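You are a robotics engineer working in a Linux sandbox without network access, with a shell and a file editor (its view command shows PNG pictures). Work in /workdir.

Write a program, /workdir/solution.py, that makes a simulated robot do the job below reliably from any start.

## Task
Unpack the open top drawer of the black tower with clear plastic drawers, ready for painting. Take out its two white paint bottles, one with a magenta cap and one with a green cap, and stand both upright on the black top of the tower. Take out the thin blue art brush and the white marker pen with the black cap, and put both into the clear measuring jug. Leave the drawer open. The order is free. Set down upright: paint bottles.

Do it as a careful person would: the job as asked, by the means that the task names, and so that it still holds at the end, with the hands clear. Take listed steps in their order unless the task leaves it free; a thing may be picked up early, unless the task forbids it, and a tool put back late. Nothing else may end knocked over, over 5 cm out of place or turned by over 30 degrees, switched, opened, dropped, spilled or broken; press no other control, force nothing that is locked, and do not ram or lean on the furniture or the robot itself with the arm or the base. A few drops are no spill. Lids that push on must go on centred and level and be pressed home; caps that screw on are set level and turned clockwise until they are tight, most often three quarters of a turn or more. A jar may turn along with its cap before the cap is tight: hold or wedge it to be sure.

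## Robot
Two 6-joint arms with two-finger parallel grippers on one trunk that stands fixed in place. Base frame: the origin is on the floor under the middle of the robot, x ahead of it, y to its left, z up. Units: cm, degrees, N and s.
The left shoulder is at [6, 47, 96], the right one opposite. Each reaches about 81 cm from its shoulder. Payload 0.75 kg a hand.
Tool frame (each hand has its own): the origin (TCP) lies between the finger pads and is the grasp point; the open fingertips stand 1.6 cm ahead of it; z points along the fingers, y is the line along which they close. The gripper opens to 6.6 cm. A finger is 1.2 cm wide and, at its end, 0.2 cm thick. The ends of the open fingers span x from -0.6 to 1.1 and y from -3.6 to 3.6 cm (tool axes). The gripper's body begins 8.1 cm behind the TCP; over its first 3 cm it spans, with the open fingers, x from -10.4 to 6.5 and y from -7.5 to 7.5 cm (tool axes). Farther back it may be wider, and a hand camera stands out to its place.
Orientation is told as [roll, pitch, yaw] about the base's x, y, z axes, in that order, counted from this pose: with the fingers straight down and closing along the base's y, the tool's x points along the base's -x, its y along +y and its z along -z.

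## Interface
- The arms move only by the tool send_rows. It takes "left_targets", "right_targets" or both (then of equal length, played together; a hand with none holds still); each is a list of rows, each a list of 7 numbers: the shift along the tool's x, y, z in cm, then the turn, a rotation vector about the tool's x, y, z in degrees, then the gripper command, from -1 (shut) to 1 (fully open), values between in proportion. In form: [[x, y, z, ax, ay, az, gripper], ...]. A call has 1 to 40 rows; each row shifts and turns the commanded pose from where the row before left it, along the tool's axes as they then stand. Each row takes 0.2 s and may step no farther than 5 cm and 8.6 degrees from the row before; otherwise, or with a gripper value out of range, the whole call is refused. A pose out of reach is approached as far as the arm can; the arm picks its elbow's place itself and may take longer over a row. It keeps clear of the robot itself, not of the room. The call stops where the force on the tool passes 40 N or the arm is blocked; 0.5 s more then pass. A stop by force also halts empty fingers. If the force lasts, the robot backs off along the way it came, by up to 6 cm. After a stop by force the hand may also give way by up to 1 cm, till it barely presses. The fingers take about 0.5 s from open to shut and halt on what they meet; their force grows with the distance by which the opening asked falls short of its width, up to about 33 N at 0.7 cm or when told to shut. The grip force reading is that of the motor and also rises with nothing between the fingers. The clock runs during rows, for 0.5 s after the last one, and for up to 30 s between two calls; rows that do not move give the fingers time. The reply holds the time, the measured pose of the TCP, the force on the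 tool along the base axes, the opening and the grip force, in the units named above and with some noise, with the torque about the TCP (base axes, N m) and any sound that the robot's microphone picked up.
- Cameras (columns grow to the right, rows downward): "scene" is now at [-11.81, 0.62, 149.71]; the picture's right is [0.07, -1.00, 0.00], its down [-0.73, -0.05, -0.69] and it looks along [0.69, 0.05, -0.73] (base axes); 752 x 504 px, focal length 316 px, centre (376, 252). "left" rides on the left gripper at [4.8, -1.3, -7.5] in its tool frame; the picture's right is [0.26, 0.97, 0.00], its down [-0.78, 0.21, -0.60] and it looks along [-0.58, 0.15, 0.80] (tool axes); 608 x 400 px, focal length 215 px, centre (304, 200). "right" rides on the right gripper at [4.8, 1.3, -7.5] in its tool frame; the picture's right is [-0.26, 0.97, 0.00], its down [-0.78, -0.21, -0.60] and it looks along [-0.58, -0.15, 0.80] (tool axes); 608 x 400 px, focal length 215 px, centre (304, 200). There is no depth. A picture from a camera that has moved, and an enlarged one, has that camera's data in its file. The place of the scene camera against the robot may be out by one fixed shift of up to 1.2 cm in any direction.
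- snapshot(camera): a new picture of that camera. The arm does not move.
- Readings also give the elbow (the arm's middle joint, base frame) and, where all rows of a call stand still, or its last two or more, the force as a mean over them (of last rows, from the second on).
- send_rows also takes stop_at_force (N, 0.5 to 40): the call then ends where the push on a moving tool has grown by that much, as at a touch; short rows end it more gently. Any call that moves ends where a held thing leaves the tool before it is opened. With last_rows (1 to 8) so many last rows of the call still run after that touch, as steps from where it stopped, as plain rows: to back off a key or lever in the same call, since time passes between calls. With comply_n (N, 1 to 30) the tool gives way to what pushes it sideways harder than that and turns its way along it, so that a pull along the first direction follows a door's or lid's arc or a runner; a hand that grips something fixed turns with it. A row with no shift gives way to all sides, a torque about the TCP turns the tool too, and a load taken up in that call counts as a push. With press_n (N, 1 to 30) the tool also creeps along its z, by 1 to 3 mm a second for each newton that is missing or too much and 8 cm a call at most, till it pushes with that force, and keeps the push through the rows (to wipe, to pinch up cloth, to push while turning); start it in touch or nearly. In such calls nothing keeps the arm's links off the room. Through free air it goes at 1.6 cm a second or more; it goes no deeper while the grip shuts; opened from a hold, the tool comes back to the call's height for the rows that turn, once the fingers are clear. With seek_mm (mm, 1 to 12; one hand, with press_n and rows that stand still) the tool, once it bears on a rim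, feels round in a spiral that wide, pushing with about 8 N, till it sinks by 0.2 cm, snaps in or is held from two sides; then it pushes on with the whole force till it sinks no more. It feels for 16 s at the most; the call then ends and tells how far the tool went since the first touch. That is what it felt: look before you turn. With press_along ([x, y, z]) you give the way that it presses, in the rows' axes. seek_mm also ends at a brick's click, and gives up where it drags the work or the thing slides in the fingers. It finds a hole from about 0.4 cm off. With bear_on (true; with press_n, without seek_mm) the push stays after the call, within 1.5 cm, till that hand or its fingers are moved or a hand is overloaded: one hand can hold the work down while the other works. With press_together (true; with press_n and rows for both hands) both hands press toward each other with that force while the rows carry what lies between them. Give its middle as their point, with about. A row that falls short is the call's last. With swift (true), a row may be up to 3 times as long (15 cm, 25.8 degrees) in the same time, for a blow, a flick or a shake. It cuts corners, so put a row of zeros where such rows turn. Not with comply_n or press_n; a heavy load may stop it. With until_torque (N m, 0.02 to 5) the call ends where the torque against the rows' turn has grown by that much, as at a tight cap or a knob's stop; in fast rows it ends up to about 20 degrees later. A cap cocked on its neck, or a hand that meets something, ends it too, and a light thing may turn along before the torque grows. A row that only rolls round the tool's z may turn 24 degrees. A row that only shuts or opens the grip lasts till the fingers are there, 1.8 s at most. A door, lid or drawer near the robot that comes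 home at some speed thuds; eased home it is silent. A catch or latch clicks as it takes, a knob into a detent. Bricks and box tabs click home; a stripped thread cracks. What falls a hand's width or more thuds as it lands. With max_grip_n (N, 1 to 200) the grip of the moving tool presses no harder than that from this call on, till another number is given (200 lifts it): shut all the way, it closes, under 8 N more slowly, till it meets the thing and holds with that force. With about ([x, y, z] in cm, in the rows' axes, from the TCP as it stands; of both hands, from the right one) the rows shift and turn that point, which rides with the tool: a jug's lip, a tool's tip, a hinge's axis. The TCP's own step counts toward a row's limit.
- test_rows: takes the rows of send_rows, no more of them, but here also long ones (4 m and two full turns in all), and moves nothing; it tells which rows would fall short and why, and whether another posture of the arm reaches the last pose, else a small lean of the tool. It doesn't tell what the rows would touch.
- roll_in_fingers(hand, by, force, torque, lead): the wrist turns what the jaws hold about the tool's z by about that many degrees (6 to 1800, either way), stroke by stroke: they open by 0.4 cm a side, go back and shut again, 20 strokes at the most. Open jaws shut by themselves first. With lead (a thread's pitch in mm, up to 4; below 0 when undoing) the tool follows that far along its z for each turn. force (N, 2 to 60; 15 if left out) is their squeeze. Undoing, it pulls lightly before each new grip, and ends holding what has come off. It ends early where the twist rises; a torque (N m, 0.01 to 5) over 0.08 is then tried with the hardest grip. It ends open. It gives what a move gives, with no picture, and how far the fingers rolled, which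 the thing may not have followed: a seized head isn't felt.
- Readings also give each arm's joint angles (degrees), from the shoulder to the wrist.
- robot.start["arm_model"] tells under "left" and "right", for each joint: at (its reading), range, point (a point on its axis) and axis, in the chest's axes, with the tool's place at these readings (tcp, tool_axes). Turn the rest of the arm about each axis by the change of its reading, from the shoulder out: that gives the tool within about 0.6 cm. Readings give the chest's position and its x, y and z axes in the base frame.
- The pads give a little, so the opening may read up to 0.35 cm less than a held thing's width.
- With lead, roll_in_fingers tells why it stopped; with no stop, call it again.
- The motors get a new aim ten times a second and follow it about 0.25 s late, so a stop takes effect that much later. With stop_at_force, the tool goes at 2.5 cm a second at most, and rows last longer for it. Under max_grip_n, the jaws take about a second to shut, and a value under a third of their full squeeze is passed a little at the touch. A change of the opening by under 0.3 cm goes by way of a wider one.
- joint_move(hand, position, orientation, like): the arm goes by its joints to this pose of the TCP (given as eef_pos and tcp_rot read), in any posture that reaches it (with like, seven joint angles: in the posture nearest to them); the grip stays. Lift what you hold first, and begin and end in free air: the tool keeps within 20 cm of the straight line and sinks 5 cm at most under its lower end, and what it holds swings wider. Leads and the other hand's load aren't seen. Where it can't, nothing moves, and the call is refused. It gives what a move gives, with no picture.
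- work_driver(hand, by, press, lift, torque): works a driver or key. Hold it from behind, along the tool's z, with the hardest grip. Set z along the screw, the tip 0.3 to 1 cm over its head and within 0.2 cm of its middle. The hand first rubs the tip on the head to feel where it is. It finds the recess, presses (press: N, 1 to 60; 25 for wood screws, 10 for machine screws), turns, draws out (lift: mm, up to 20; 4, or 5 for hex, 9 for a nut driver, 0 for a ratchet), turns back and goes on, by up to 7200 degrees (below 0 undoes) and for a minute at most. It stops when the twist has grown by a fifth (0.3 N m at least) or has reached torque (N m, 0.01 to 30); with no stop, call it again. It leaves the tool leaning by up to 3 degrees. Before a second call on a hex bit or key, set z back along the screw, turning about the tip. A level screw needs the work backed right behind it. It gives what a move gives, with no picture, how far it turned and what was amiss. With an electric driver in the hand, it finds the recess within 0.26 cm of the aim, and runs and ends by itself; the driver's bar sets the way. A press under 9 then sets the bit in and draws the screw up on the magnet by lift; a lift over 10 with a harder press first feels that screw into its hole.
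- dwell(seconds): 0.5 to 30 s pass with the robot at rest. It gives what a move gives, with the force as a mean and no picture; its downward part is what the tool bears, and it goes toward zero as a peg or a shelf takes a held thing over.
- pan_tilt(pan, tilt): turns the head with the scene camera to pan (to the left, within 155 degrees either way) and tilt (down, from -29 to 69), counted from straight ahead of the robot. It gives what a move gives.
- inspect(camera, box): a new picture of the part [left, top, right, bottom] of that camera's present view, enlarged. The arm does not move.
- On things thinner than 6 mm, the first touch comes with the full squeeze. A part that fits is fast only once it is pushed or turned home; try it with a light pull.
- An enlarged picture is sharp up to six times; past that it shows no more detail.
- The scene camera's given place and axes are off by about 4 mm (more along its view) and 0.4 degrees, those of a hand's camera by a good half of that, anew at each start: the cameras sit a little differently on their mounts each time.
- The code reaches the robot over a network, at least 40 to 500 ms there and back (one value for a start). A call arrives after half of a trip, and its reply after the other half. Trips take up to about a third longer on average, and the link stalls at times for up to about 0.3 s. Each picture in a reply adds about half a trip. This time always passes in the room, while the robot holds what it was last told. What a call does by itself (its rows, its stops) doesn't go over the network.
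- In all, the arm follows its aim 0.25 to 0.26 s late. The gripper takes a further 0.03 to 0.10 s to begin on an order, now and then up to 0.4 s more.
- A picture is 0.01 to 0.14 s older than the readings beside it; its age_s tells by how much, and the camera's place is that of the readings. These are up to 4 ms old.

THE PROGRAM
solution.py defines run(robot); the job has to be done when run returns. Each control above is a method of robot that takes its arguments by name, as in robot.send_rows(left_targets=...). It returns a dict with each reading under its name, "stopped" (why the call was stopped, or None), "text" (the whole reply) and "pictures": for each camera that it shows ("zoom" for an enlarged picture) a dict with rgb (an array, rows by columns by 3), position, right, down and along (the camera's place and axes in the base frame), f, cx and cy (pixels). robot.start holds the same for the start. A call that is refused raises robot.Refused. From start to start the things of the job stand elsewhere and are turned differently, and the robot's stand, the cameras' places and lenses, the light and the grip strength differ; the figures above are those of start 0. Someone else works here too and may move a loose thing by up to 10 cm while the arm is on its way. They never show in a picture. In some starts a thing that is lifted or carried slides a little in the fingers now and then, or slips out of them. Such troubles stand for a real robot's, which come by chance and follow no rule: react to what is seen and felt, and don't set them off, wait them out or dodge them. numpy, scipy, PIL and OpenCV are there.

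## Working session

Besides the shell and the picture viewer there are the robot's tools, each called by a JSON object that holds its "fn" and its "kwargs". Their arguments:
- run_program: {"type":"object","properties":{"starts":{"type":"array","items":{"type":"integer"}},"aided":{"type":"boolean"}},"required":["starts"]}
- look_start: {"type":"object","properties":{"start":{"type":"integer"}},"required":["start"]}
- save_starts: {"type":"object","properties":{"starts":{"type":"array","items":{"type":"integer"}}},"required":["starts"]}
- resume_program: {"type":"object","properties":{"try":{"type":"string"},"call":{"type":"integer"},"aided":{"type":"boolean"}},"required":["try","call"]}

Start 0 reads:
time_s: 0.0
left_eef_pos: [30.83, 28.4, 121.29]
left_tcp_rot: [0.4, 0.3, -0.1]
left_force: [-0.3, 0.2, -0.6]
left_ft_torque: [-0.02, -0.02, 0.0]
left_grip_width: 6.63
left_grasp_force: 0.1
left_joint angles: [36.9, -1.3, 0.0, 61.0, -0.1, 120.8, 36.8]
left_elbow: [9.95, 43.89, 126.04]
right_eef_pos: [30.08, -46.98, 115.82]
right_tcp_rot: [0.1, 0.3, -0.1]
right_force: [-0.3, 0.4, 0.0]
right_ft_torque: [-0.02, 0.07, 0.02]
right_grip_width: 6.58
right_grasp_force: 0.0
right_joint angles: [0.0, -19.2, 0.0, 90.8, 0.1, 108.9, 0.1]
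right_elbow: [1.53, -47.06, 126.5]
chest position: [-0.01, 0.01, 96.0]
chest axes: [[1.0, 0.0, 0.0], [0.0, 1.0, 0.0], [0.0, 0.0, 1.0]]
head pan, tilt: [4.0, 46.6]
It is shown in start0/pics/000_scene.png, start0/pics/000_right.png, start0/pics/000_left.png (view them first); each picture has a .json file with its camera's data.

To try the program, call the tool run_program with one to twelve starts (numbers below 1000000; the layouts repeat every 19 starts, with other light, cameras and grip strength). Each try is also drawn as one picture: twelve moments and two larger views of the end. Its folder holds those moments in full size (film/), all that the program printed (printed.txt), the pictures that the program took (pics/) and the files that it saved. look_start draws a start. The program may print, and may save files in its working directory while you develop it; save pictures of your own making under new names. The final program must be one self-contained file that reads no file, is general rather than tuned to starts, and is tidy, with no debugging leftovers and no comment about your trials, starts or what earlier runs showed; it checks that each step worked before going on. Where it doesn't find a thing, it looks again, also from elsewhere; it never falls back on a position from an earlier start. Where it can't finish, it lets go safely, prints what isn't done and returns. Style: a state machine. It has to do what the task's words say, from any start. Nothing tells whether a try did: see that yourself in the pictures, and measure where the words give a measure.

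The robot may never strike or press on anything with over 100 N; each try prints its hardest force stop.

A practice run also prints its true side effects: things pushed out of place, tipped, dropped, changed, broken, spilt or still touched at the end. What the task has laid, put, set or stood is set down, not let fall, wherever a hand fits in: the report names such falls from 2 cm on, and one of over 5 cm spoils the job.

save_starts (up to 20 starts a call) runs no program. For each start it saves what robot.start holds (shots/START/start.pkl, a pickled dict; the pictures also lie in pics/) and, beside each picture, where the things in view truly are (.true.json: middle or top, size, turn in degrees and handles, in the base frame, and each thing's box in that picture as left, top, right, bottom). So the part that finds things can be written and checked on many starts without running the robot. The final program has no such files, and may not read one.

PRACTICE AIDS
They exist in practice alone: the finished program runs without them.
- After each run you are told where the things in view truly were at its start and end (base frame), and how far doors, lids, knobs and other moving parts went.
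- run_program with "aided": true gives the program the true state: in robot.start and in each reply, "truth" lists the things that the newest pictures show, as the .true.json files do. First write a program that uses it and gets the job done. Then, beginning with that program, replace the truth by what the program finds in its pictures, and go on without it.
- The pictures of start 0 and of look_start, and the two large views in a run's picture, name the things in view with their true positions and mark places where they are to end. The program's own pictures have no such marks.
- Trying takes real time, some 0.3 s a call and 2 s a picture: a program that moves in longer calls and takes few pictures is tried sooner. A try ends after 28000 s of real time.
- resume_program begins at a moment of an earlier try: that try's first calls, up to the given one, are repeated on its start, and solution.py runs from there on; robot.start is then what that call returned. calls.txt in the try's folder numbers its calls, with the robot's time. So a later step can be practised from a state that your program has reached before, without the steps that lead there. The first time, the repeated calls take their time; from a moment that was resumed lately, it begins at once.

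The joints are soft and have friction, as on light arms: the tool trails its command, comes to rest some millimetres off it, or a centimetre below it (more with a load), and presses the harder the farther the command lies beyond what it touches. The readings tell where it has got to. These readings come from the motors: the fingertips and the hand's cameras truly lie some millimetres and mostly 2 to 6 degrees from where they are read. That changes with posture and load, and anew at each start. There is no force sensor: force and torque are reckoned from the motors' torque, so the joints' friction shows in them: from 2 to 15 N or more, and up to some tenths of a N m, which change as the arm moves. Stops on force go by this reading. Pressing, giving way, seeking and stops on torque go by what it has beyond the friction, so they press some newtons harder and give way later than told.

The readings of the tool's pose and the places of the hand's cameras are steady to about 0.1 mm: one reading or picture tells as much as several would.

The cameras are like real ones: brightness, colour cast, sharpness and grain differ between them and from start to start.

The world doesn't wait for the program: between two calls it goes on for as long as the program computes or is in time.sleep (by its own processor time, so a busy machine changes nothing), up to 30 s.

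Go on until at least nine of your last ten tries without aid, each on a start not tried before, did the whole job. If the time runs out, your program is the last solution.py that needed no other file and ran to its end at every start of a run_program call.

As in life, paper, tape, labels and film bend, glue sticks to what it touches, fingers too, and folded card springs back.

```bash
cd /workdir; ls -laR . | head -50; cat start0/pics/*.json; nproc; free -g; python3 -c "import cv2, scipy, numpy, sys; print(cv2.__version__, scipy.__version__, numpy.__version__, sys.version)"; pip list 2>/dev/null
```

```text
.:
total 16
drwxr-xr-x  4 agent agent 4096 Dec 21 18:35 .
drwxr-xr-x 22 root  root  4096 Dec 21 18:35 ..
drwxr-xr-x  2 agent agent 4096 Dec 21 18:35 pics
drwxr-xr-x  3 agent agent 4096 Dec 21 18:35 start0

./pics:
total 8
drwxr-xr-x 2 agent agent 4096 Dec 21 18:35 .
drwxr-xr-x 4 agent agent 4096 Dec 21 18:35 ..

./start0:
total 12
drwxr-xr-x 3 agent agent 4096 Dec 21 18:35 .
drwxr-xr-x 4 agent agent 4096 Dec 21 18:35 ..
drwxr-xr-x 2 agent agent 4096 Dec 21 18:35 pics

./start0/pics:
total 1072
drwxr-xr-x 2 agent agent   4096 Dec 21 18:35 .
drwxr-xr-x 3 agent agent   4096 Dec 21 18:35 ..
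-rw-r--r-- 1 agent agent    195 Jan  1  1970 000_left.json
-rw-r--r-- 1 agent agent 325671 Jan  1  1970 000_left.png
-rw-r--r-- 1 agent agent    197 Jan  1  1970 000_right.json
-rw-r--r-- 1 agent agent 262174 Jan  1  1970 000_right.png
-rw-r--r-- 1 agent agent    196 Jan  1  1970 000_scene.json
-rw-r--r-- 1 agent agent 481505 Jan  1  1970 000_scene.png
{"position": [26.15, 27.08, 128.84], "right": [-0.254, 0.9672, 0.0092], "down": [0.7799, 0.1991, 0.5934], "along": [0.5721, 0.1579, -0.8048], "f": 214.6, "cx": 304.0, "cy": 200.0, "age_s": 0.041}{"position": [25.32, -45.69, 123.34], "right": [0.2586, 0.966, 0.0016], "down": [0.7795, -0.2097, 0.5902], "along": [0.5705, -0.1513, -0.8072], "f": 214.6, "cx": 304.0, "cy": 200.0, "age_s": 0.036}{"position": [-11.81, 0.62, 149.71], "right": [0.0689, -0.9976, 0.0], "down": [-0.7251, -0.0501, -0.6868], "along": [0.6852, 0.0473, -0.7269], "f": 315.9, "cx": 376.0, "cy": 252.0, "age_s": 0.049}2
               total        used        free      shared  buff/cache   available
Mem:               3           0           3           0           0           3
Swap:              0           0           0
4.12.0 1.16.1 2.3.5 3.13.15 (main, Aug  5 2026, 12:25:43) [GCC 15.3.0]
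```

View /workdir/start0/pics/000_scene.png

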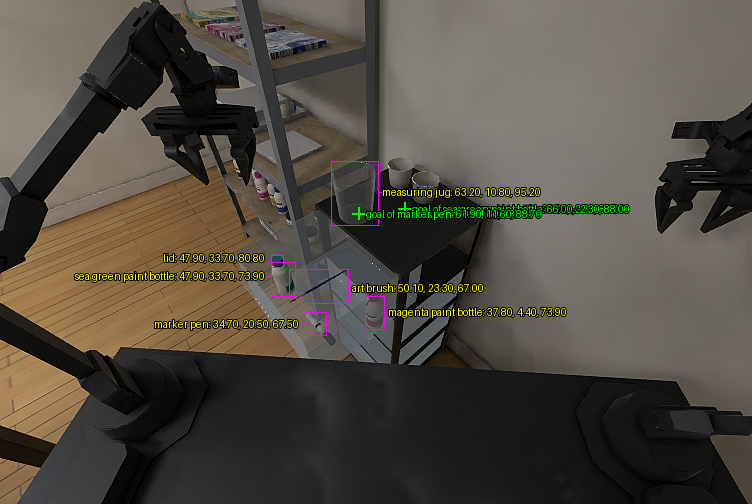

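View /workdir/start0/pics/000_right.png

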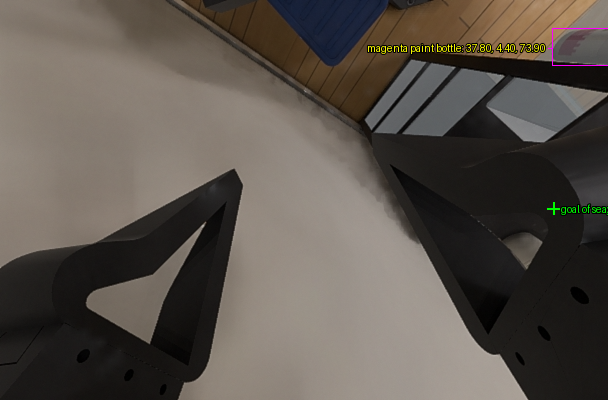

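View /workdir/start0/pics/000_left.png

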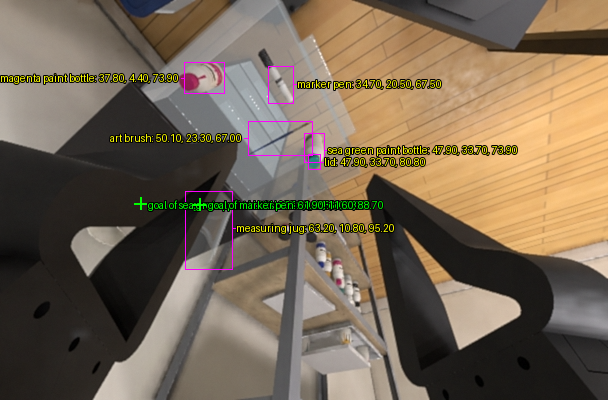

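{"fn": "save_starts", "kwargs": {"starts": [0,1,2,3,4,5,6,7,8,9,10,11,12,13,14,15,16,17,18]}}

```text
shots/0: start.pkl, pics/000_scene.true.json, pics/000_right.true.json, pics/000_left.true.json
shots/1: start.pkl, pics/000_scene.true.json, pics/000_right.true.json, pics/000_left.true.json
shots/2: start.pkl, pics/000_scene.true.json, pics/000_right.true.json, pics/000_left.true.json
shots/3: start.pkl, pics/000_scene.true.json, pics/000_right.true.json, pics/000_left.true.json
shots/4: start.pkl, pics/000_scene.true.json, pics/000_right.true.json, pics/000_left.true.json
shots/5: start.pkl, pics/000_scene.true.json, pics/000_right.true.json, pics/000_left.true.json
shots/6: start.pkl, pics/000_scene.true.json, pics/000_right.true.json, pics/000_left.true.json
shots/7: start.pkl, pics/000_scene.true.json, pics/000_right.true.json, pics/000_left.true.json
shots/8: start.pkl, pics/000_scene.true.json, pics/000_right.true.json, pics/000_left.true.json
shots/9: start.pkl, pics/000_scene.true.json, pics/000_right.true.json, pics/000_left.true.json
shots/10: start.pkl, pics/000_scene.true.json, pics/000_right.true.json, pics/000_left.true.json
shots/11: start.pkl, pics/000_scene.true.json, pics/000_right.true.json, pics/000_left.true.json
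shots/12: start.pkl, pics/000_scene.true.json, pics/000_right.true.json, pics/000_left.true.json
shots/13: start.pkl, pics/000_scene.true.json, pics/000_right.true.json, pics/000_left.true.json
shots/14: start.pkl, pics/000_scene.true.json, pics/000_right.true.json, pics/000_left.true.json
shots/15: start.pkl, pics/000_scene.true.json, pics/000_right.true.json, pics/000_left.true.json
shots/16: start.pkl, pics/000_scene.true.json, pics/000_right.true.json, pics/000_left.true.json
shots/17: start.pkl, pics/000_scene.true.json, pics/000_right.true.json, pics/000_left.true.json
shots/18: start.pkl, pics/000_scene.true.json, pics/000_right.true.json, pics/000_left.true.json
```

```bash
cd /workdir; ls -R shots/0; cat shots/0/pics/000_scene.true.json; echo; cat shots/0/pics/000_left.true.json; python3 -c "
import pickle
d=pickle.load(open('shots/0/start.pkl','rb'))
for k,v in d.items():
    if k=='pictures':
        for c,p in v.items(): print(c,{a:(b.shape if a=='rgb' else b) for a,b in p.items()})
    else: print(k,repr(v))
"
```

```text
shots/0:
pics
start.pkl

shots/0/pics:
000_left.json
000_left.png
000_left.true.json
000_right.json
000_right.png
000_right.true.json
000_scene.json
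000_scene.png
000_scene.true.json
{"time_s": 0.0, "things": [{"name": "magenta paint bottle", "centre": [37.8, 4.4, 73.9], "size": [5.2, 5.2, 14.8], "yaw": -125.0, "tilt": 0, "foot_top_z": [66.5, 81.3], "box": [365, 296, 384, 329]}, {"name": "plastic drawer tower top", "top": [66.0, -2.3, 88.0], "size": [37.8, 37.8], "yaw": -135.0}, {"name": "sea green paint bottle", "centre": [47.9, 33.7, 73.9], "size": [5.2, 5.2, 14.8], "yaw": 80.0, "tilt": 0, "foot_top_z": [66.5, 81.3], "box": [271, 262, 295, 296]}, {"name": "art brush", "centre": [50.1, 23.3, 67.0], "size": [22.5, 0.9, 1.0], "yaw": 133.0, "tilt": 0, "foot_top_z": [66.5, 67.5], "box": [289, 269, 348, 303]}, {"name": "measuring jug", "centre": [63.2, 10.8, 95.2], "size": [17.3, 12.0, 14.5], "yaw": -33.0, "tilt": 0, "foot_top_z": [88.0, 102.5], "handles": [[69.9, 6.4, 96.0]], "box": [331, 161, 378, 225]}, {"name": "marker pen", "centre": [34.7, 20.5, 67.5], "size": [1.8, 1.8, 11.9], "yaw": 135.0, "tilt": 90, "foot_top_z": [66.5, 68.4], "box": [305, 312, 326, 335]}, {"name": "lid", "centre": [47.9, 33.7, 80.8], "size": [3.1, 3.1, 1.8], "yaw": 80.0, "tilt": 0, "foot_top_z": [79.9, 81.7], "box": [271, 255, 283, 267]}]}
{"time_s": 0.0, "things": [{"name": "magenta paint bottle", "centre": [37.8, 4.4, 73.9], "size": [5.2, 5.2, 14.8], "yaw": -125.0, "tilt": 0, "foot_top_z": [66.5, 81.3], "box": [184, 62, 224, 93]}, {"name": "plastic drawer tower top", "top": [66.0, -2.3, 88.0], "size": [37.8, 37.8], "yaw": -135.0}, {"name": "sea green paint bottle", "centre": [47.9, 33.7, 73.9], "size": [5.2, 5.2, 14.8], "yaw": 80.0, "tilt": 0, "foot_top_z": [66.5, 81.3], "box": [304, 133, 324, 162]}, {"name": "art brush", "centre": [50.1, 23.3, 67.0], "size": [22.5, 0.9, 1.0], "yaw": 133.0, "tilt": 0, "foot_top_z": [66.5, 67.5], "box": [248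, 121, 312, 155]}, {"name": "measuring jug", "centre": [63.2, 10.8, 95.2], "size": [17.3, 12.0, 14.5], "yaw": -33.0, "tilt": 0, "foot_top_z": [88.0, 102.5], "handles": [[69.9, 6.4, 96.0]], "box": [185, 191, 232, 269]}, {"name": "marker pen", "centre": [34.7, 20.5, 67.5], "size": [1.8, 1.8, 11.9], "yaw": 135.0, "tilt": 90, "foot_top_z": [66.5, 68.4], "box": [268, 66, 293, 103]}, {"name": "lid", "centre": [47.9, 33.7, 80.8], "size": [3.1, 3.1, 1.8], "yaw": 80.0, "tilt": 0, "foot_top_z": [79.9, 81.7], "box": [308, 154, 320, 169]}]}stopped None
text 'time_s: 0.0\nleft_eef_pos: [30.83, 28.4, 121.29]\nleft_tcp_rot: [0.4, 0.3, -0.1]\nleft_force: [-0.3, 0.2, -0.6]\nleft_ft_torque: [-0.02, -0.02, 0.0]\nleft_grip_width: 6.63\nleft_grasp_force: 0.1\nleft_joint angles: [36.9, -1.3, 0.0, 61.0, -0.1, 120.8, 36.8]\nleft_elbow: [9.95, 43.89, 126.04]\nright_eef_pos: [30.08, -46.98, 115.82]\nright_tcp_rot: [0.1, 0.3, -0.1]\nright_force: [-0.3, 0.4, 0.0]\nright_ft_torque: [-0.02, 0.07, 0.02]\nright_grip_width: 6.58\nright_grasp_force: 0.0\nright_joint angles: [0.0, -19.2, 0.0, 90.8, 0.1, 108.9, 0.1]\nright_elbow: [1.53, -47.06, 126.5]\nchest position: [-0.01, 0.01, 96.0]\nchest axes: [[1.0, 0.0, 0.0], [0.0, 1.0, 0.0], [0.0, 0.0, 1.0]]\nhead pan, tilt: [4.0, 46.6]'
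time_s 0.0
left_eef_pos [30.83, 28.4, 121.29]
left_tcp_rot [0.4, 0.3, -0.1]
left_force [-0.3, 0.2, -0.6]
left_ft_torque [-0.02, -0.02, 0.0]
left_grip_width 6.63
left_grasp_force 0.1
left_joint angles [36.9, -1.3, 0.0, 61.0, -0.1, 120.8, 36.8]
left_elbow [9.95, 43.89, 126.04]
right_eef_pos [30.08, -46.98, 115.82]
right_tcp_rot [0.1, 0.3, -0.1]
right_force [-0.3, 0.4, 0.0]
right_ft_torque [-0.02, 0.07, 0.02]
right_grip_width 6.58
right_grasp_force 0.0
right_joint angles [0.0, -19.2, 0.0, 90.8, 0.1, 108.9, 0.1]
right_elbow [1.53, -47.06, 126.5]
chest position [-0.01, 0.01, 96.0]
chest axes [[1.0, 0.0, 0.0], [0.0, 1.0, 0.0], [0.0, 0.0, 1.0]]
head pan, tilt [4.0, 46.6]
scene {'position': array([-11.81,   0.62, 149.71]), 'right': array([ 0.0689, -0.9976,  0.    ]), 'down': array([-0.7251, -0.0501, -0.6868]), 'along': array([ 0.6852,  0.0473, -0.7269]), 'f': 315.9, 'cx': 376.0, 'cy': 252.0, 'age_s': 0.049, 'rgb': (504, 752, 3)}
right {'position': array([ 25.32, -45.69, 123.34]), 'right': array([0.2586, 0.966 , 0.0016]), 'down': array([ 0.7795, -0.2097,  0.5902]), 'along': array([ 0.5705, -0.1513, -0.8072]), 'f': 214.6, 'cx': 304.0, 'cy': 200.0, 'age_s': 0.036, 'rgb': (400, 608, 3)}
left {'position': array([ 26.15,  27.08, 128.84]), 'right': array([-0.254 ,  0.9672,  0.0092]), 'down': array([0.7799, 0.1991, 0.5934]), 'along': array([ 0.5721,  0.1579, -0.8048]), 'f': 214.6, 'cx': 304.0, 'cy': 200.0, 'age_s': 0.041, 'rgb': (400, 608, 3)}
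arm_model {'left': {'at': [36.92, -1.28, 0.0, 60.98, -0.12, 120.8, 36.76], 'range': [[-175.0, 175.0], [-104.0, 70.0], [0.0, 0.0], [2.0, 178.0], [-175.0, 175.0], [-105.0, 126.0], [-175.0, 175.0]], 'point': [[6.0, 47.0, -4.8], [6.0, 47.0, 0.0], [6.0, 47.0, 0.0], [10.22, 43.83, 30.13], [24.03, 33.45, 40.22], [30.93, 28.27, 45.26], [30.87, 28.34, 34.79]], 'axis': [[0.0, 0.0, -1.0], [0.6007, 0.7995, 0.0], [0.0, 0.0, 0.0], [0.6007, 0.7995, 0.0], [-0.6903, 0.5186, -0.5045], [0.5998, 0.8001, 0.0018], [0.0059, -0.0067, 1.0]], 'slides': [False, False, False, False, False, False, False], 'tcp': [30.82, 28.4, 25.29], 'tool_axes': [[-1.0, 0.0009, 0.0051], [0.001, 1.0, 0.0066], [-0.0051, 0.0067, -1.0]]}, 'right': {'at': [-0.03, -19.21, 0.0, 90.75, 0.13, 108.86, 0.08], 'range': [[-175.0, 175.0], [-104.0, 70.0], [0.0, 0.0], [2.0, 178.0], [-175.0, 175.0], [-105.0, 126.0], [-175.0, 175.0]], 'point': [[6.0, -47.0, -4.81], [6.0, -47.0, 0.0], [6.0, -47.0, 0.0], [1.75, -47.0, 30.29], [20.72, -47.01, 36.62], [30.21, -47.01, 39.79], [30.13, -46.99, 29.32]], 'axis': [[0.0, 0.0, 1.0], [0.0005, 1.0, 0.0], [0.0, 0.0, 0.0], [0.0005, 1.0, 0.0], [0.9485, -0.0004, 0.3167], [-0.0003, 1.0, 0.0022], [-0.0069, 0.0022, -1.0]], 'slides': [False, False, False, False, False, False, False], 'tcp': [30.08, -46.97, 19.82], 'tool_axes': [[-1.0, 0.002, 0.0061], [0.002, 1.0, 0.0022], [-0.0061, 0.0022, -1.0]]}}
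```

```bash
cd /workdir; cat > tools_sum.py <<'E'
import json,pickle,numpy as np
for s in range(19):
    T={}
    for c in ['scene','left','right']:
        for t in json.load(open(f'shots/{s}/pics/000_{c}.true.json'))['things']:
            T.setdefault(t['name'],t)
    d=pickle.load(open(f'shots/{s}/start.pkl','rb'))
    print('==',s,d['left_eef_pos'],d['right_eef_pos'],d['head pan, tilt'],d['pictures']['scene']['position'],d['pictures']['scene']['f'],d['pictures']['left']['f'],d['chest position'])
    for n in sorted(T):
        t=T[n]
        print('   ',n,t.get('centre',t.get('top')),t['size'],t['yaw'],t.get('tilt'),t.get('foot_top_z'),t.get('handles',''))
E
python3 tools_sum.py
```

```text
== 0 [30.83, 28.4, 121.29] [30.08, -46.98, 115.82] [4.0, 46.6] [-11.81   0.62 149.71] 315.9 214.6 [-0.01, 0.01, 96.0]
    art brush [50.1, 23.3, 67.0] [22.5, 0.9, 1.0] 133.0 0 [66.5, 67.5] 
    lid [47.9, 33.7, 80.8] [3.1, 3.1, 1.8] 80.0 0 [79.9, 81.7] 
    magenta paint bottle [37.8, 4.4, 73.9] [5.2, 5.2, 14.8] -125.0 0 [66.5, 81.3] 
    marker pen [34.7, 20.5, 67.5] [1.8, 1.8, 11.9] 135.0 90 [66.5, 68.4] 
    measuring jug [63.2, 10.8, 95.2] [17.3, 12.0, 14.5] -33.0 0 [88.0, 102.5] [[69.9, 6.4, 96.0]]
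    plastic drawer tower top [66.0, -2.3, 88.0] [37.8, 37.8] -135.0 None None 
    sea green paint bottle [47.9, 33.7, 73.9] [5.2, 5.2, 14.8] 80.0 0 [66.5, 81.3] 
== 1 [30.02, 47.01, 115.8] [26.7, -32.27, 121.37] [-11.6, 47.1] [-12.02  -1.78 149.64] 324.7 214.6 [0.01, 0.01, 95.99]
    art brush [55.5, -19.8, 67.0] [22.5, 0.9, 1.0] 90.0 0 [66.5, 67.5] 
    lid [44.2, -28.7, 80.8] [3.1, 3.1, 1.8] -67.0 0 [79.9, 81.7] 
    magenta paint bottle [44.2, -28.7, 73.9] [5.2, 5.2, 14.8] -67.0 0 [66.5, 81.3] 
    marker pen [49.1, -10.0, 67.5] [1.8, 1.8, 11.9] 90.0 90 [66.5, 68.4] 
    measuring jug [47.1, -41.8, 95.2] [17.3, 12.0, 14.5] 9.0 0 [88.0, 102.5] [[55.0, -40.6, 96.0]]
    plastic drawer tower top [55.0, -48.3, 88.0] [37.8, 37.8] -180.0 None None 
    sea green paint bottle [63.0, -22.3, 73.9] [5.2, 5.2, 14.8] -117.0 0 [66.5, 81.3] 
== 2 [27.8, 21.95, 121.32] [30.05, -47.04, 115.85] [-5.4, 50.8] [-12.28  -0.8  149.08] 387.1 214.6 [0.01, -0.03, 96.01]
    art brush [54.0, 14.2, 67.0] [22.5, 0.9, 1.0] 108.0 0 [66.5, 67.5] 
    lid [42.4, 35.3, 80.8] [3.1, 3.1, 1.8] 2.0 0 [79.9, 81.7] 
    magenta paint bottle [42.9, 5.9, 73.9] [5.2, 5.2, 14.8] -29.0 0 [66.5, 81.3] 
    marker pen [34.7, 20.5, 67.5] [1.8, 1.8, 11.9] 135.0 90 [66.5, 68.4] 
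    measuring jug [50.4, 0.2, 95.2] [17.3, 12.0, 14.5] -121.0 0 [88.0, 102.5] [[46.3, -6.8, 96.0]]
    plastic drawer tower top [66.0, -2.3, 88.0] [37.8, 37.8] -135.0 None None 
    sea green paint bottle [42.4, 35.3, 73.9] [5.2, 5.2, 14.8] 2.0 0 [66.5, 81.3] 
== 3 [27.32, 22.59, 121.31] [30.06, -47.03, 115.83] [15.3, 46.2] [-12.07   2.36 149.78] 314.8 214.6 [0.0, -0.01, 95.99]
    art brush [53.3, 16.5, 67.0] [22.5, 0.9, 1.0] -13.0 0 [66.5, 67.5] 
    lid [37.5, 12.2, 80.8] [3.1, 3.1, 1.8] 127.0 0 [79.9, 81.7] 
    magenta paint bottle [37.5, 12.2, 73.9] [5.2, 5.2, 14.8] 127.0 0 [66.5, 81.3] 
    marker pen [34.7, 20.5, 67.5] [1.8, 1.8, 11.9] 135.0 90 [66.5, 68.4] 
    measuring jug [56.9, 4.3, 95.2] [17.3, 12.0, 14.5] -139.0 0 [88.0, 102.5] [[50.8, -1.0, 96.0]]
    plastic drawer tower top [66.0, -2.3, 88.0] [37.8, 37.8] -135.0 None None 
    sea green paint bottle [44.0, 35.8, 73.9] [5.2, 5.2, 14.8] 176.0 0 [66.5, 81.3] 
== 4 [29.26, 20.15, 121.24] [30.06, -47.0, 115.88] [-10.4, 44.0] [-11.69  -1.65 150.13] 290.2 214.6 [0.0, 0.01, 96.0]
    art brush [47.3, 12.0, 67.0] [22.5, 0.9, 1.0] 122.0 0 [66.5, 67.5] 
    lid [24.7, 18.5, 80.8] [3.1, 3.1, 1.8] 21.0 0 [79.9, 81.7] 
    magenta paint bottle [24.7, 18.5, 73.9] [5.2, 5.2, 14.8] 21.0 0 [66.5, 81.3] 
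    marker pen [34.7, 20.5, 67.5] [1.8, 1.8, 11.9] 135.0 90 [66.5, 68.4] 
    measuring jug [61.9, 13.2, 95.2] [17.3, 12.0, 14.5] -141.0 0 [88.0, 102.5] [[55.7, 8.2, 96.0]]
    plastic drawer tower top [66.0, -2.3, 88.0] [37.8, 37.8] -135.0 None None 
    sea green paint bottle [57.6, 22.3, 73.9] [5.2, 5.2, 14.8] 57.0 0 [66.5, 81.3] 
== 5 [26.96, 23.04, 121.3] [30.04, -46.96, 115.84] [11.9, 42.2] [-11.58   1.91 150.41] 382.0 214.6 [0.0, 0.0, 95.99]
    art brush [57.1, 18.0, 67.0] [22.5, 0.9, 1.0] 148.0 0 [66.5, 67.5] 
    lid [40.5, 31.3, 80.8] [3.1, 3.1, 1.8] -37.0 0 [79.9, 81.7] 
    magenta paint bottle [37.1, 5.9, 73.9] [5.2, 5.2, 14.8] 170.0 0 [66.5, 81.3] 
    marker pen [34.7, 20.5, 67.5] [1.8, 1.8, 11.9] 135.0 90 [66.5, 68.4] 
    measuring jug [55.4, -0.6, 95.2] [17.3, 12.0, 14.5] -135.0 0 [88.0, 102.5] [[49.8, -6.4, 96.0]]
    plastic drawer tower top [66.0, -2.3, 88.0] [37.8, 37.8] -135.0 None None 
    sea green paint bottle [40.5, 31.3, 73.9] [5.2, 5.2, 14.8] -37.0 0 [66.5, 81.3] 
== 6 [24.69, 15.31, 121.19] [30.03, -47.01, 115.89] [-5.2, 45.8] [-11.74  -0.82 149.84] 333.7 214.6 [-0.01, -0.01, 96.0]
    art brush [50.9, 22.6, 67.0] [22.5, 0.9, 1.0] -37.0 0 [66.5, 67.5] 
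    lid [39.5, 5.6, 80.8] [3.1, 3.1, 1.8] 175.0 0 [79.9, 81.7] 
    magenta paint bottle [39.5, 5.6, 73.9] [5.2, 5.2, 14.8] 175.0 0 [66.5, 81.3] 
    marker pen [34.7, 20.5, 67.5] [1.8, 1.8, 11.9] 135.0 90 [66.5, 68.4] 
    measuring jug [57.7, 2.2, 95.2] [17.3, 12.0, 14.5] -101.0 0 [88.0, 102.5] [[56.2, -5.7, 96.0]]
    plastic drawer tower top [66.0, -2.3, 88.0] [37.8, 37.8] -135.0 None None 
    sea green paint bottle [54.8, 29.8, 73.9] [5.2, 5.2, 14.8] 98.0 0 [66.5, 81.3] 
== 7 [28.62, 20.93, 121.23] [30.06, -46.98, 115.84] [-4.3, 44.3] [-11.59  -0.68 150.07] 291.4 214.6 [-0.02, 0.0, 96.01]
    art brush [48.4, 18.0, 67.0] [22.5, 0.9, 1.0] -87.0 0 [66.5, 67.5] 
    magenta paint bottle [42.1, 2.3, 73.9] [5.2, 5.2, 14.8] 123.0 0 [66.5, 81.3] 
    marker pen [34.7, 20.5, 67.5] [1.8, 1.8, 11.9] 135.0 90 [66.5, 68.4] 
    measuring jug [56.7, 1.9, 95.2] [17.3, 12.0, 14.5] 161.0 0 [88.0, 102.5] [[49.0, 4.5, 96.0]]
    plastic drawer tower top [66.0, -2.3, 88.0] [37.8, 37.8] -135.0 None None 
    sea green paint bottle [54.4, 30.8, 73.9] [5.2, 5.2, 14.8] 19.0 0 [66.5, 81.3] 
== 8 [29.23, 20.15, 121.24] [30.06, -46.96, 115.86] [7.9, 53.1] [-12.57   1.14 148.76] 345.0 214.6 [0.0, -0.01, 96.01]
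    art brush [49.9, 15.8, 67.0] [22.5, 0.9, 1.0] 141.0 0 [66.5, 67.5] 
    lid [36.9, 7.8, 80.8] [3.1, 3.1, 1.8] 103.0 0 [79.9, 81.7] 
    magenta paint bottle [36.9, 7.8, 73.9] [5.2, 5.2, 14.8] 103.0 0 [66.5, 81.3] 
    marker pen [34.7, 20.5, 67.5] [1.8, 1.8, 11.9] 135.0 90 [66.5, 68.4] 
    measuring jug [55.4, -2.6, 95.2] [17.3, 12.0, 14.5] 55.0 0 [88.0, 102.5] [[60.0, 4.0, 96.0]]
    sea green paint bottle [54.2, 27.8, 73.9] [5.2, 5.2, 14.8] 10.0 0 [66.5, 81.3] 
== 9 [26.7, 23.29, 121.26] [30.08, -46.95, 115.8] [-11.3, 51.2] [-12.45  -1.66 149.02] 335.0 214.6 [-0.0, -0.02, 96.0]
    art brush [41.3, 19.1, 67.0] [22.5, 0.9, 1.0] -136.0 0 [66.5, 67.5] 
    magenta paint bottle [45.2, 10.3, 73.9] [5.2, 5.2, 14.8] 156.0 0 [66.5, 81.3] 
    marker pen [34.7, 20.5, 67.5] [1.8, 1.8, 11.9] 135.0 90 [66.5, 68.4] 
    measuring jug [52.9, -1.6, 95.2] [17.3, 12.0, 14.5] -130.0 0 [88.0, 102.5] [[47.7, -7.7, 96.0]]
    sea green paint bottle [51.6, 21.9, 73.9] [5.2, 5.2, 14.8] -65.0 0 [66.5, 81.3] 
== 10 [27.95, 21.78, 121.29] [30.04, -46.95, 115.83] [-1.2, 39.3] [-11.13  -0.2  150.89] 298.2 214.6 [-0.0, -0.0, 96.01]
    art brush [53.2, 19.3, 67.0] [22.5, 0.9, 1.0] 44.0 0 [66.5, 67.5] 
    lid [38.9, 10.2, 80.8] [3.1, 3.1, 1.8] 121.0 0 [79.9, 81.7] 
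    magenta paint bottle [38.9, 10.2, 73.9] [5.2, 5.2, 14.8] 121.0 0 [66.5, 81.3] 
    marker pen [34.7, 20.5, 67.5] [1.8, 1.8, 11.9] 135.0 90 [66.5, 68.4] 
    measuring jug [61.1, 5.7, 95.2] [17.3, 12.0, 14.5] 108.0 0 [88.0, 102.5] [[58.7, 13.4, 96.0]]
    plastic drawer tower top [66.0, -2.3, 88.0] [37.8, 37.8] -135.0 None None 
    sea green paint bottle [48.9, 29.5, 73.9] [5.2, 5.2, 14.8] -81.0 0 [66.5, 81.3] 
== 11 [27.86, 21.93, 121.3] [30.08, -46.98, 115.81] [3.3, 40.8] [-11.26   0.54 150.66] 343.9 214.6 [-0.01, -0.01, 96.0]
    art brush [58.5, 14.3, 67.0] [22.5, 0.9, 1.0] -111.0 0 [66.5, 67.5] 
    lid [38.0, 12.1, 80.8] [3.1, 3.1, 1.8] 89.0 0 [79.9, 81.7] 
    magenta paint bottle [38.0, 12.1, 73.9] [5.2, 5.2, 14.8] 89.0 0 [66.5, 81.3] 
    marker pen [34.7, 20.5, 67.5] [1.8, 1.8, 11.9] 135.0 90 [66.5, 68.4] 
    measuring jug [53.1, -1.9, 95.2] [17.3, 12.0, 14.5] 6.0 0 [88.0, 102.5] [[61.1, -1.1, 96.0]]
    sea green paint bottle [45.0, 28.6, 73.9] [5.2, 5.2, 14.8] 74.0 0 [66.5, 81.3] 
== 12 [28.87, 20.61, 121.28] [30.03, -46.99, 115.89] [12.3, 40.7] [-11.46   2.02 150.66] 368.8 214.6 [-0.01, 0.0, 96.0]
    art brush [58.0, 14.9, 67.0] [22.5, 0.9, 1.0] 38.0 0 [66.5, 67.5] 
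    lid [42.4, 7.1, 80.8] [3.1, 3.1, 1.8] -70.0 0 [79.9, 81.7] 
    magenta paint bottle [42.4, 7.1, 73.9] [5.2, 5.2, 14.8] -70.0 0 [66.5, 81.3] 
    marker pen [34.7, 20.5, 67.5] [1.8, 1.8, 11.9] 135.0 90 [66.5, 68.4] 
    measuring jug [60.0, 3.3, 95.2] [17.3, 12.0, 14.5] -143.0 0 [88.0, 102.5] [[53.6, -1.5, 96.0]]
    sea green paint bottle [56.4, 24.0, 73.9] [5.2, 5.2, 14.8] 175.0 0 [66.5, 81.3] 
== 13 [26.83, 23.15, 121.24] [30.04, -47.02, 115.86] [-8.0, 55.3] [-12.84  -1.1  148.44] 295.2 214.6 [0.0, -0.0, 95.99]
    art brush [58.1, 15.2, 67.0] [22.5, 0.9, 1.0] 66.0 0 [66.5, 67.5] 
    magenta paint bottle [40.2, 4.8, 73.9] [5.2, 5.2, 14.8] 74.0 0 [66.5, 81.3] 
    marker pen [34.7, 20.5, 67.5] [1.8, 1.8, 11.9] 135.0 90 [66.5, 68.4] 
    measuring jug [51.9, -1.3, 95.2] [17.3, 12.0, 14.5] -100.0 0 [88.0, 102.5] [[50.6, -9.2, 96.0]]
    sea green paint bottle [54.2, 30.1, 73.9] [5.2, 5.2, 14.8] -57.0 0 [66.5, 81.3] 
== 14 [26.46, 23.6, 121.26] [30.03, -47.0, 115.83] [10.7, 48.2] [-12.11   1.63 149.47] 343.7 214.6 [0.02, -0.0, 96.0]
    art brush [49.4, 10.0, 67.0] [22.5, 0.9, 1.0] 82.0 0 [66.5, 67.5] 
    lid [32.4, 10.1, 80.8] [3.1, 3.1, 1.8] 51.0 0 [79.9, 81.7] 
    magenta paint bottle [32.4, 10.1, 73.9] [5.2, 5.2, 14.8] 51.0 0 [66.5, 81.3] 
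    marker pen [34.7, 20.5, 67.5] [1.8, 1.8, 11.9] 135.0 90 [66.5, 68.4] 
    measuring jug [55.8, -0.3, 95.2] [17.3, 12.0, 14.5] -68.0 0 [88.0, 102.5] [[58.8, -7.8, 96.0]]
    plastic drawer tower top [66.0, -2.3, 88.0] [37.8, 37.8] -135.0 None None 
    sea green paint bottle [44.0, 36.3, 73.9] [5.2, 5.2, 14.8] -154.0 0 [66.5, 81.3] 
== 15 [26.66, 23.33, 121.32] [30.06, -46.97, 115.82] [-6.1, 43.6] [-11.55  -0.97 150.19] 314.5 214.6 [-0.03, -0.01, 95.97]
    art brush [50.8, 11.1, 67.0] [22.5, 0.9, 1.0] -15.0 0 [66.5, 67.5] 
    magenta paint bottle [40.1, 3.3, 73.9] [5.2, 5.2, 14.8] 44.0 0 [66.5, 81.3] 
    marker pen [34.7, 20.5, 67.5] [1.8, 1.8, 11.9] 135.0 90 [66.5, 68.4] 
    measuring jug [49.8, -2.0, 95.2] [17.3, 12.0, 14.5] -173.0 0 [88.0, 102.5] [[41.8, -3.0, 96.0]]
    plastic drawer tower top [66.0, -2.3, 88.0] [37.8, 37.8] -135.0 None None 
    sea green paint bottle [45.9, 34.3, 73.9] [5.2, 5.2, 14.8] 68.0 0 [66.5, 81.3] 
== 16 [27.8, 22.03, 121.27] [30.05, -47.02, 115.81] [13.1, 42.6] [-11.65   2.1  150.35] 365.2 214.6 [0.0, 0.02, 96.0]
    art brush [52.8, 14.0, 67.0] [22.5, 0.9, 1.0] 151.0 0 [66.5, 67.5] 
    lid [38.5, 7.2, 80.8] [3.1, 3.1, 1.8] 10.0 0 [79.9, 81.7] 
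    magenta paint bottle [38.5, 7.2, 73.9] [5.2, 5.2, 14.8] 10.0 0 [66.5, 81.3] 
    marker pen [34.7, 20.5, 67.5] [1.8, 1.8, 11.9] 135.0 90 [66.5, 68.4] 
    measuring jug [64.6, 12.3, 95.2] [17.3, 12.0, 14.5] -152.0 0 [88.0, 102.5] [[57.5, 8.6, 96.0]]
    plastic drawer tower top [66.0, -2.3, 88.0] [37.8, 37.8] -135.0 None None 
    sea green paint bottle [46.7, 37.1, 73.9] [5.2, 5.2, 14.8] -157.0 0 [66.5, 81.3] 
== 17 [30.04, 47.01, 115.79] [30.02, -47.01, 115.84] [-9.7, 51.2] [-12.41  -1.42 149.01] 375.2 214.6 [-0.01, -0.0, 96.0]
    art brush [57.8, 13.5, 67.0] [22.5, 0.9, 1.0] -154.0 0 [66.5, 67.5] 
    magenta paint bottle [35.8, 6.4, 73.9] [5.2, 5.2, 14.8] -33.0 0 [66.5, 81.3] 
    marker pen [34.7, 20.5, 67.5] [1.8, 1.8, 11.9] 135.0 90 [66.5, 68.4] 
    measuring jug [56.5, 2.6, 95.2] [17.3, 12.0, 14.5] 174.0 0 [88.0, 102.5] [[48.5, 3.4, 96.0]]
    plastic drawer tower top [66.0, -2.3, 88.0] [37.8, 37.8] -135.0 None None 
    sea green paint bottle [47.0, 19.4, 73.9] [5.2, 5.2, 14.8] 11.0 0 [66.5, 81.3] 
== 18 [28.61, 21.02, 121.27] [30.04, -47.02, 115.87] [13.2, 51.0] [-12.48   1.92 149.06] 337.2 214.6 [-0.0, 0.01, 96.01]
    art brush [40.6, 5.4, 67.0] [22.5, 0.9, 1.0] 127.0 0 [66.5, 67.5] 
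    lid [42.5, 12.9, 80.8] [3.1, 3.1, 1.8] 63.0 0 [79.9, 81.7] 
    magenta paint bottle [42.5, 12.9, 73.9] [5.2, 5.2, 14.8] 63.0 0 [66.5, 81.3] 
    marker pen [34.7, 20.5, 67.5] [1.8, 1.8, 11.9] 135.0 90 [66.5, 68.4] 
    measuring jug [50.7, -0.9, 95.2] [17.3, 12.0, 14.5] -60.0 0 [88.0, 102.5] [[54.8, -7.8, 96.0]]
    plastic drawer tower top [66.0, -2.3, 88.0] [37.8, 37.8] -135.0 None None 
    sea green paint bottle [54.3, 22.8, 73.9] [5.2, 5.2, 14.8] -60.0 0 [66.5, 81.3] 
```

```bash
cd /workdir; mkdir -p v; python3 -c "
from PIL import Image, ImageDraw
for g in range(0,19,6):
    W=Image.new('RGB',(752*2,504*3))
    for i,s in enumerate(range(g,min(19,g+6))):
        im=Image.open(f'shots/{s}/pics/000_scene.png').convert('RGB')
        ImageDraw.Draw(im).text((5,5),str(s),fill='red')
        W.paste(im,((i%2)*752,(i//2)*504))
    W.save(f'v/sc{g}.png')
"
```

```text
(no output)
```

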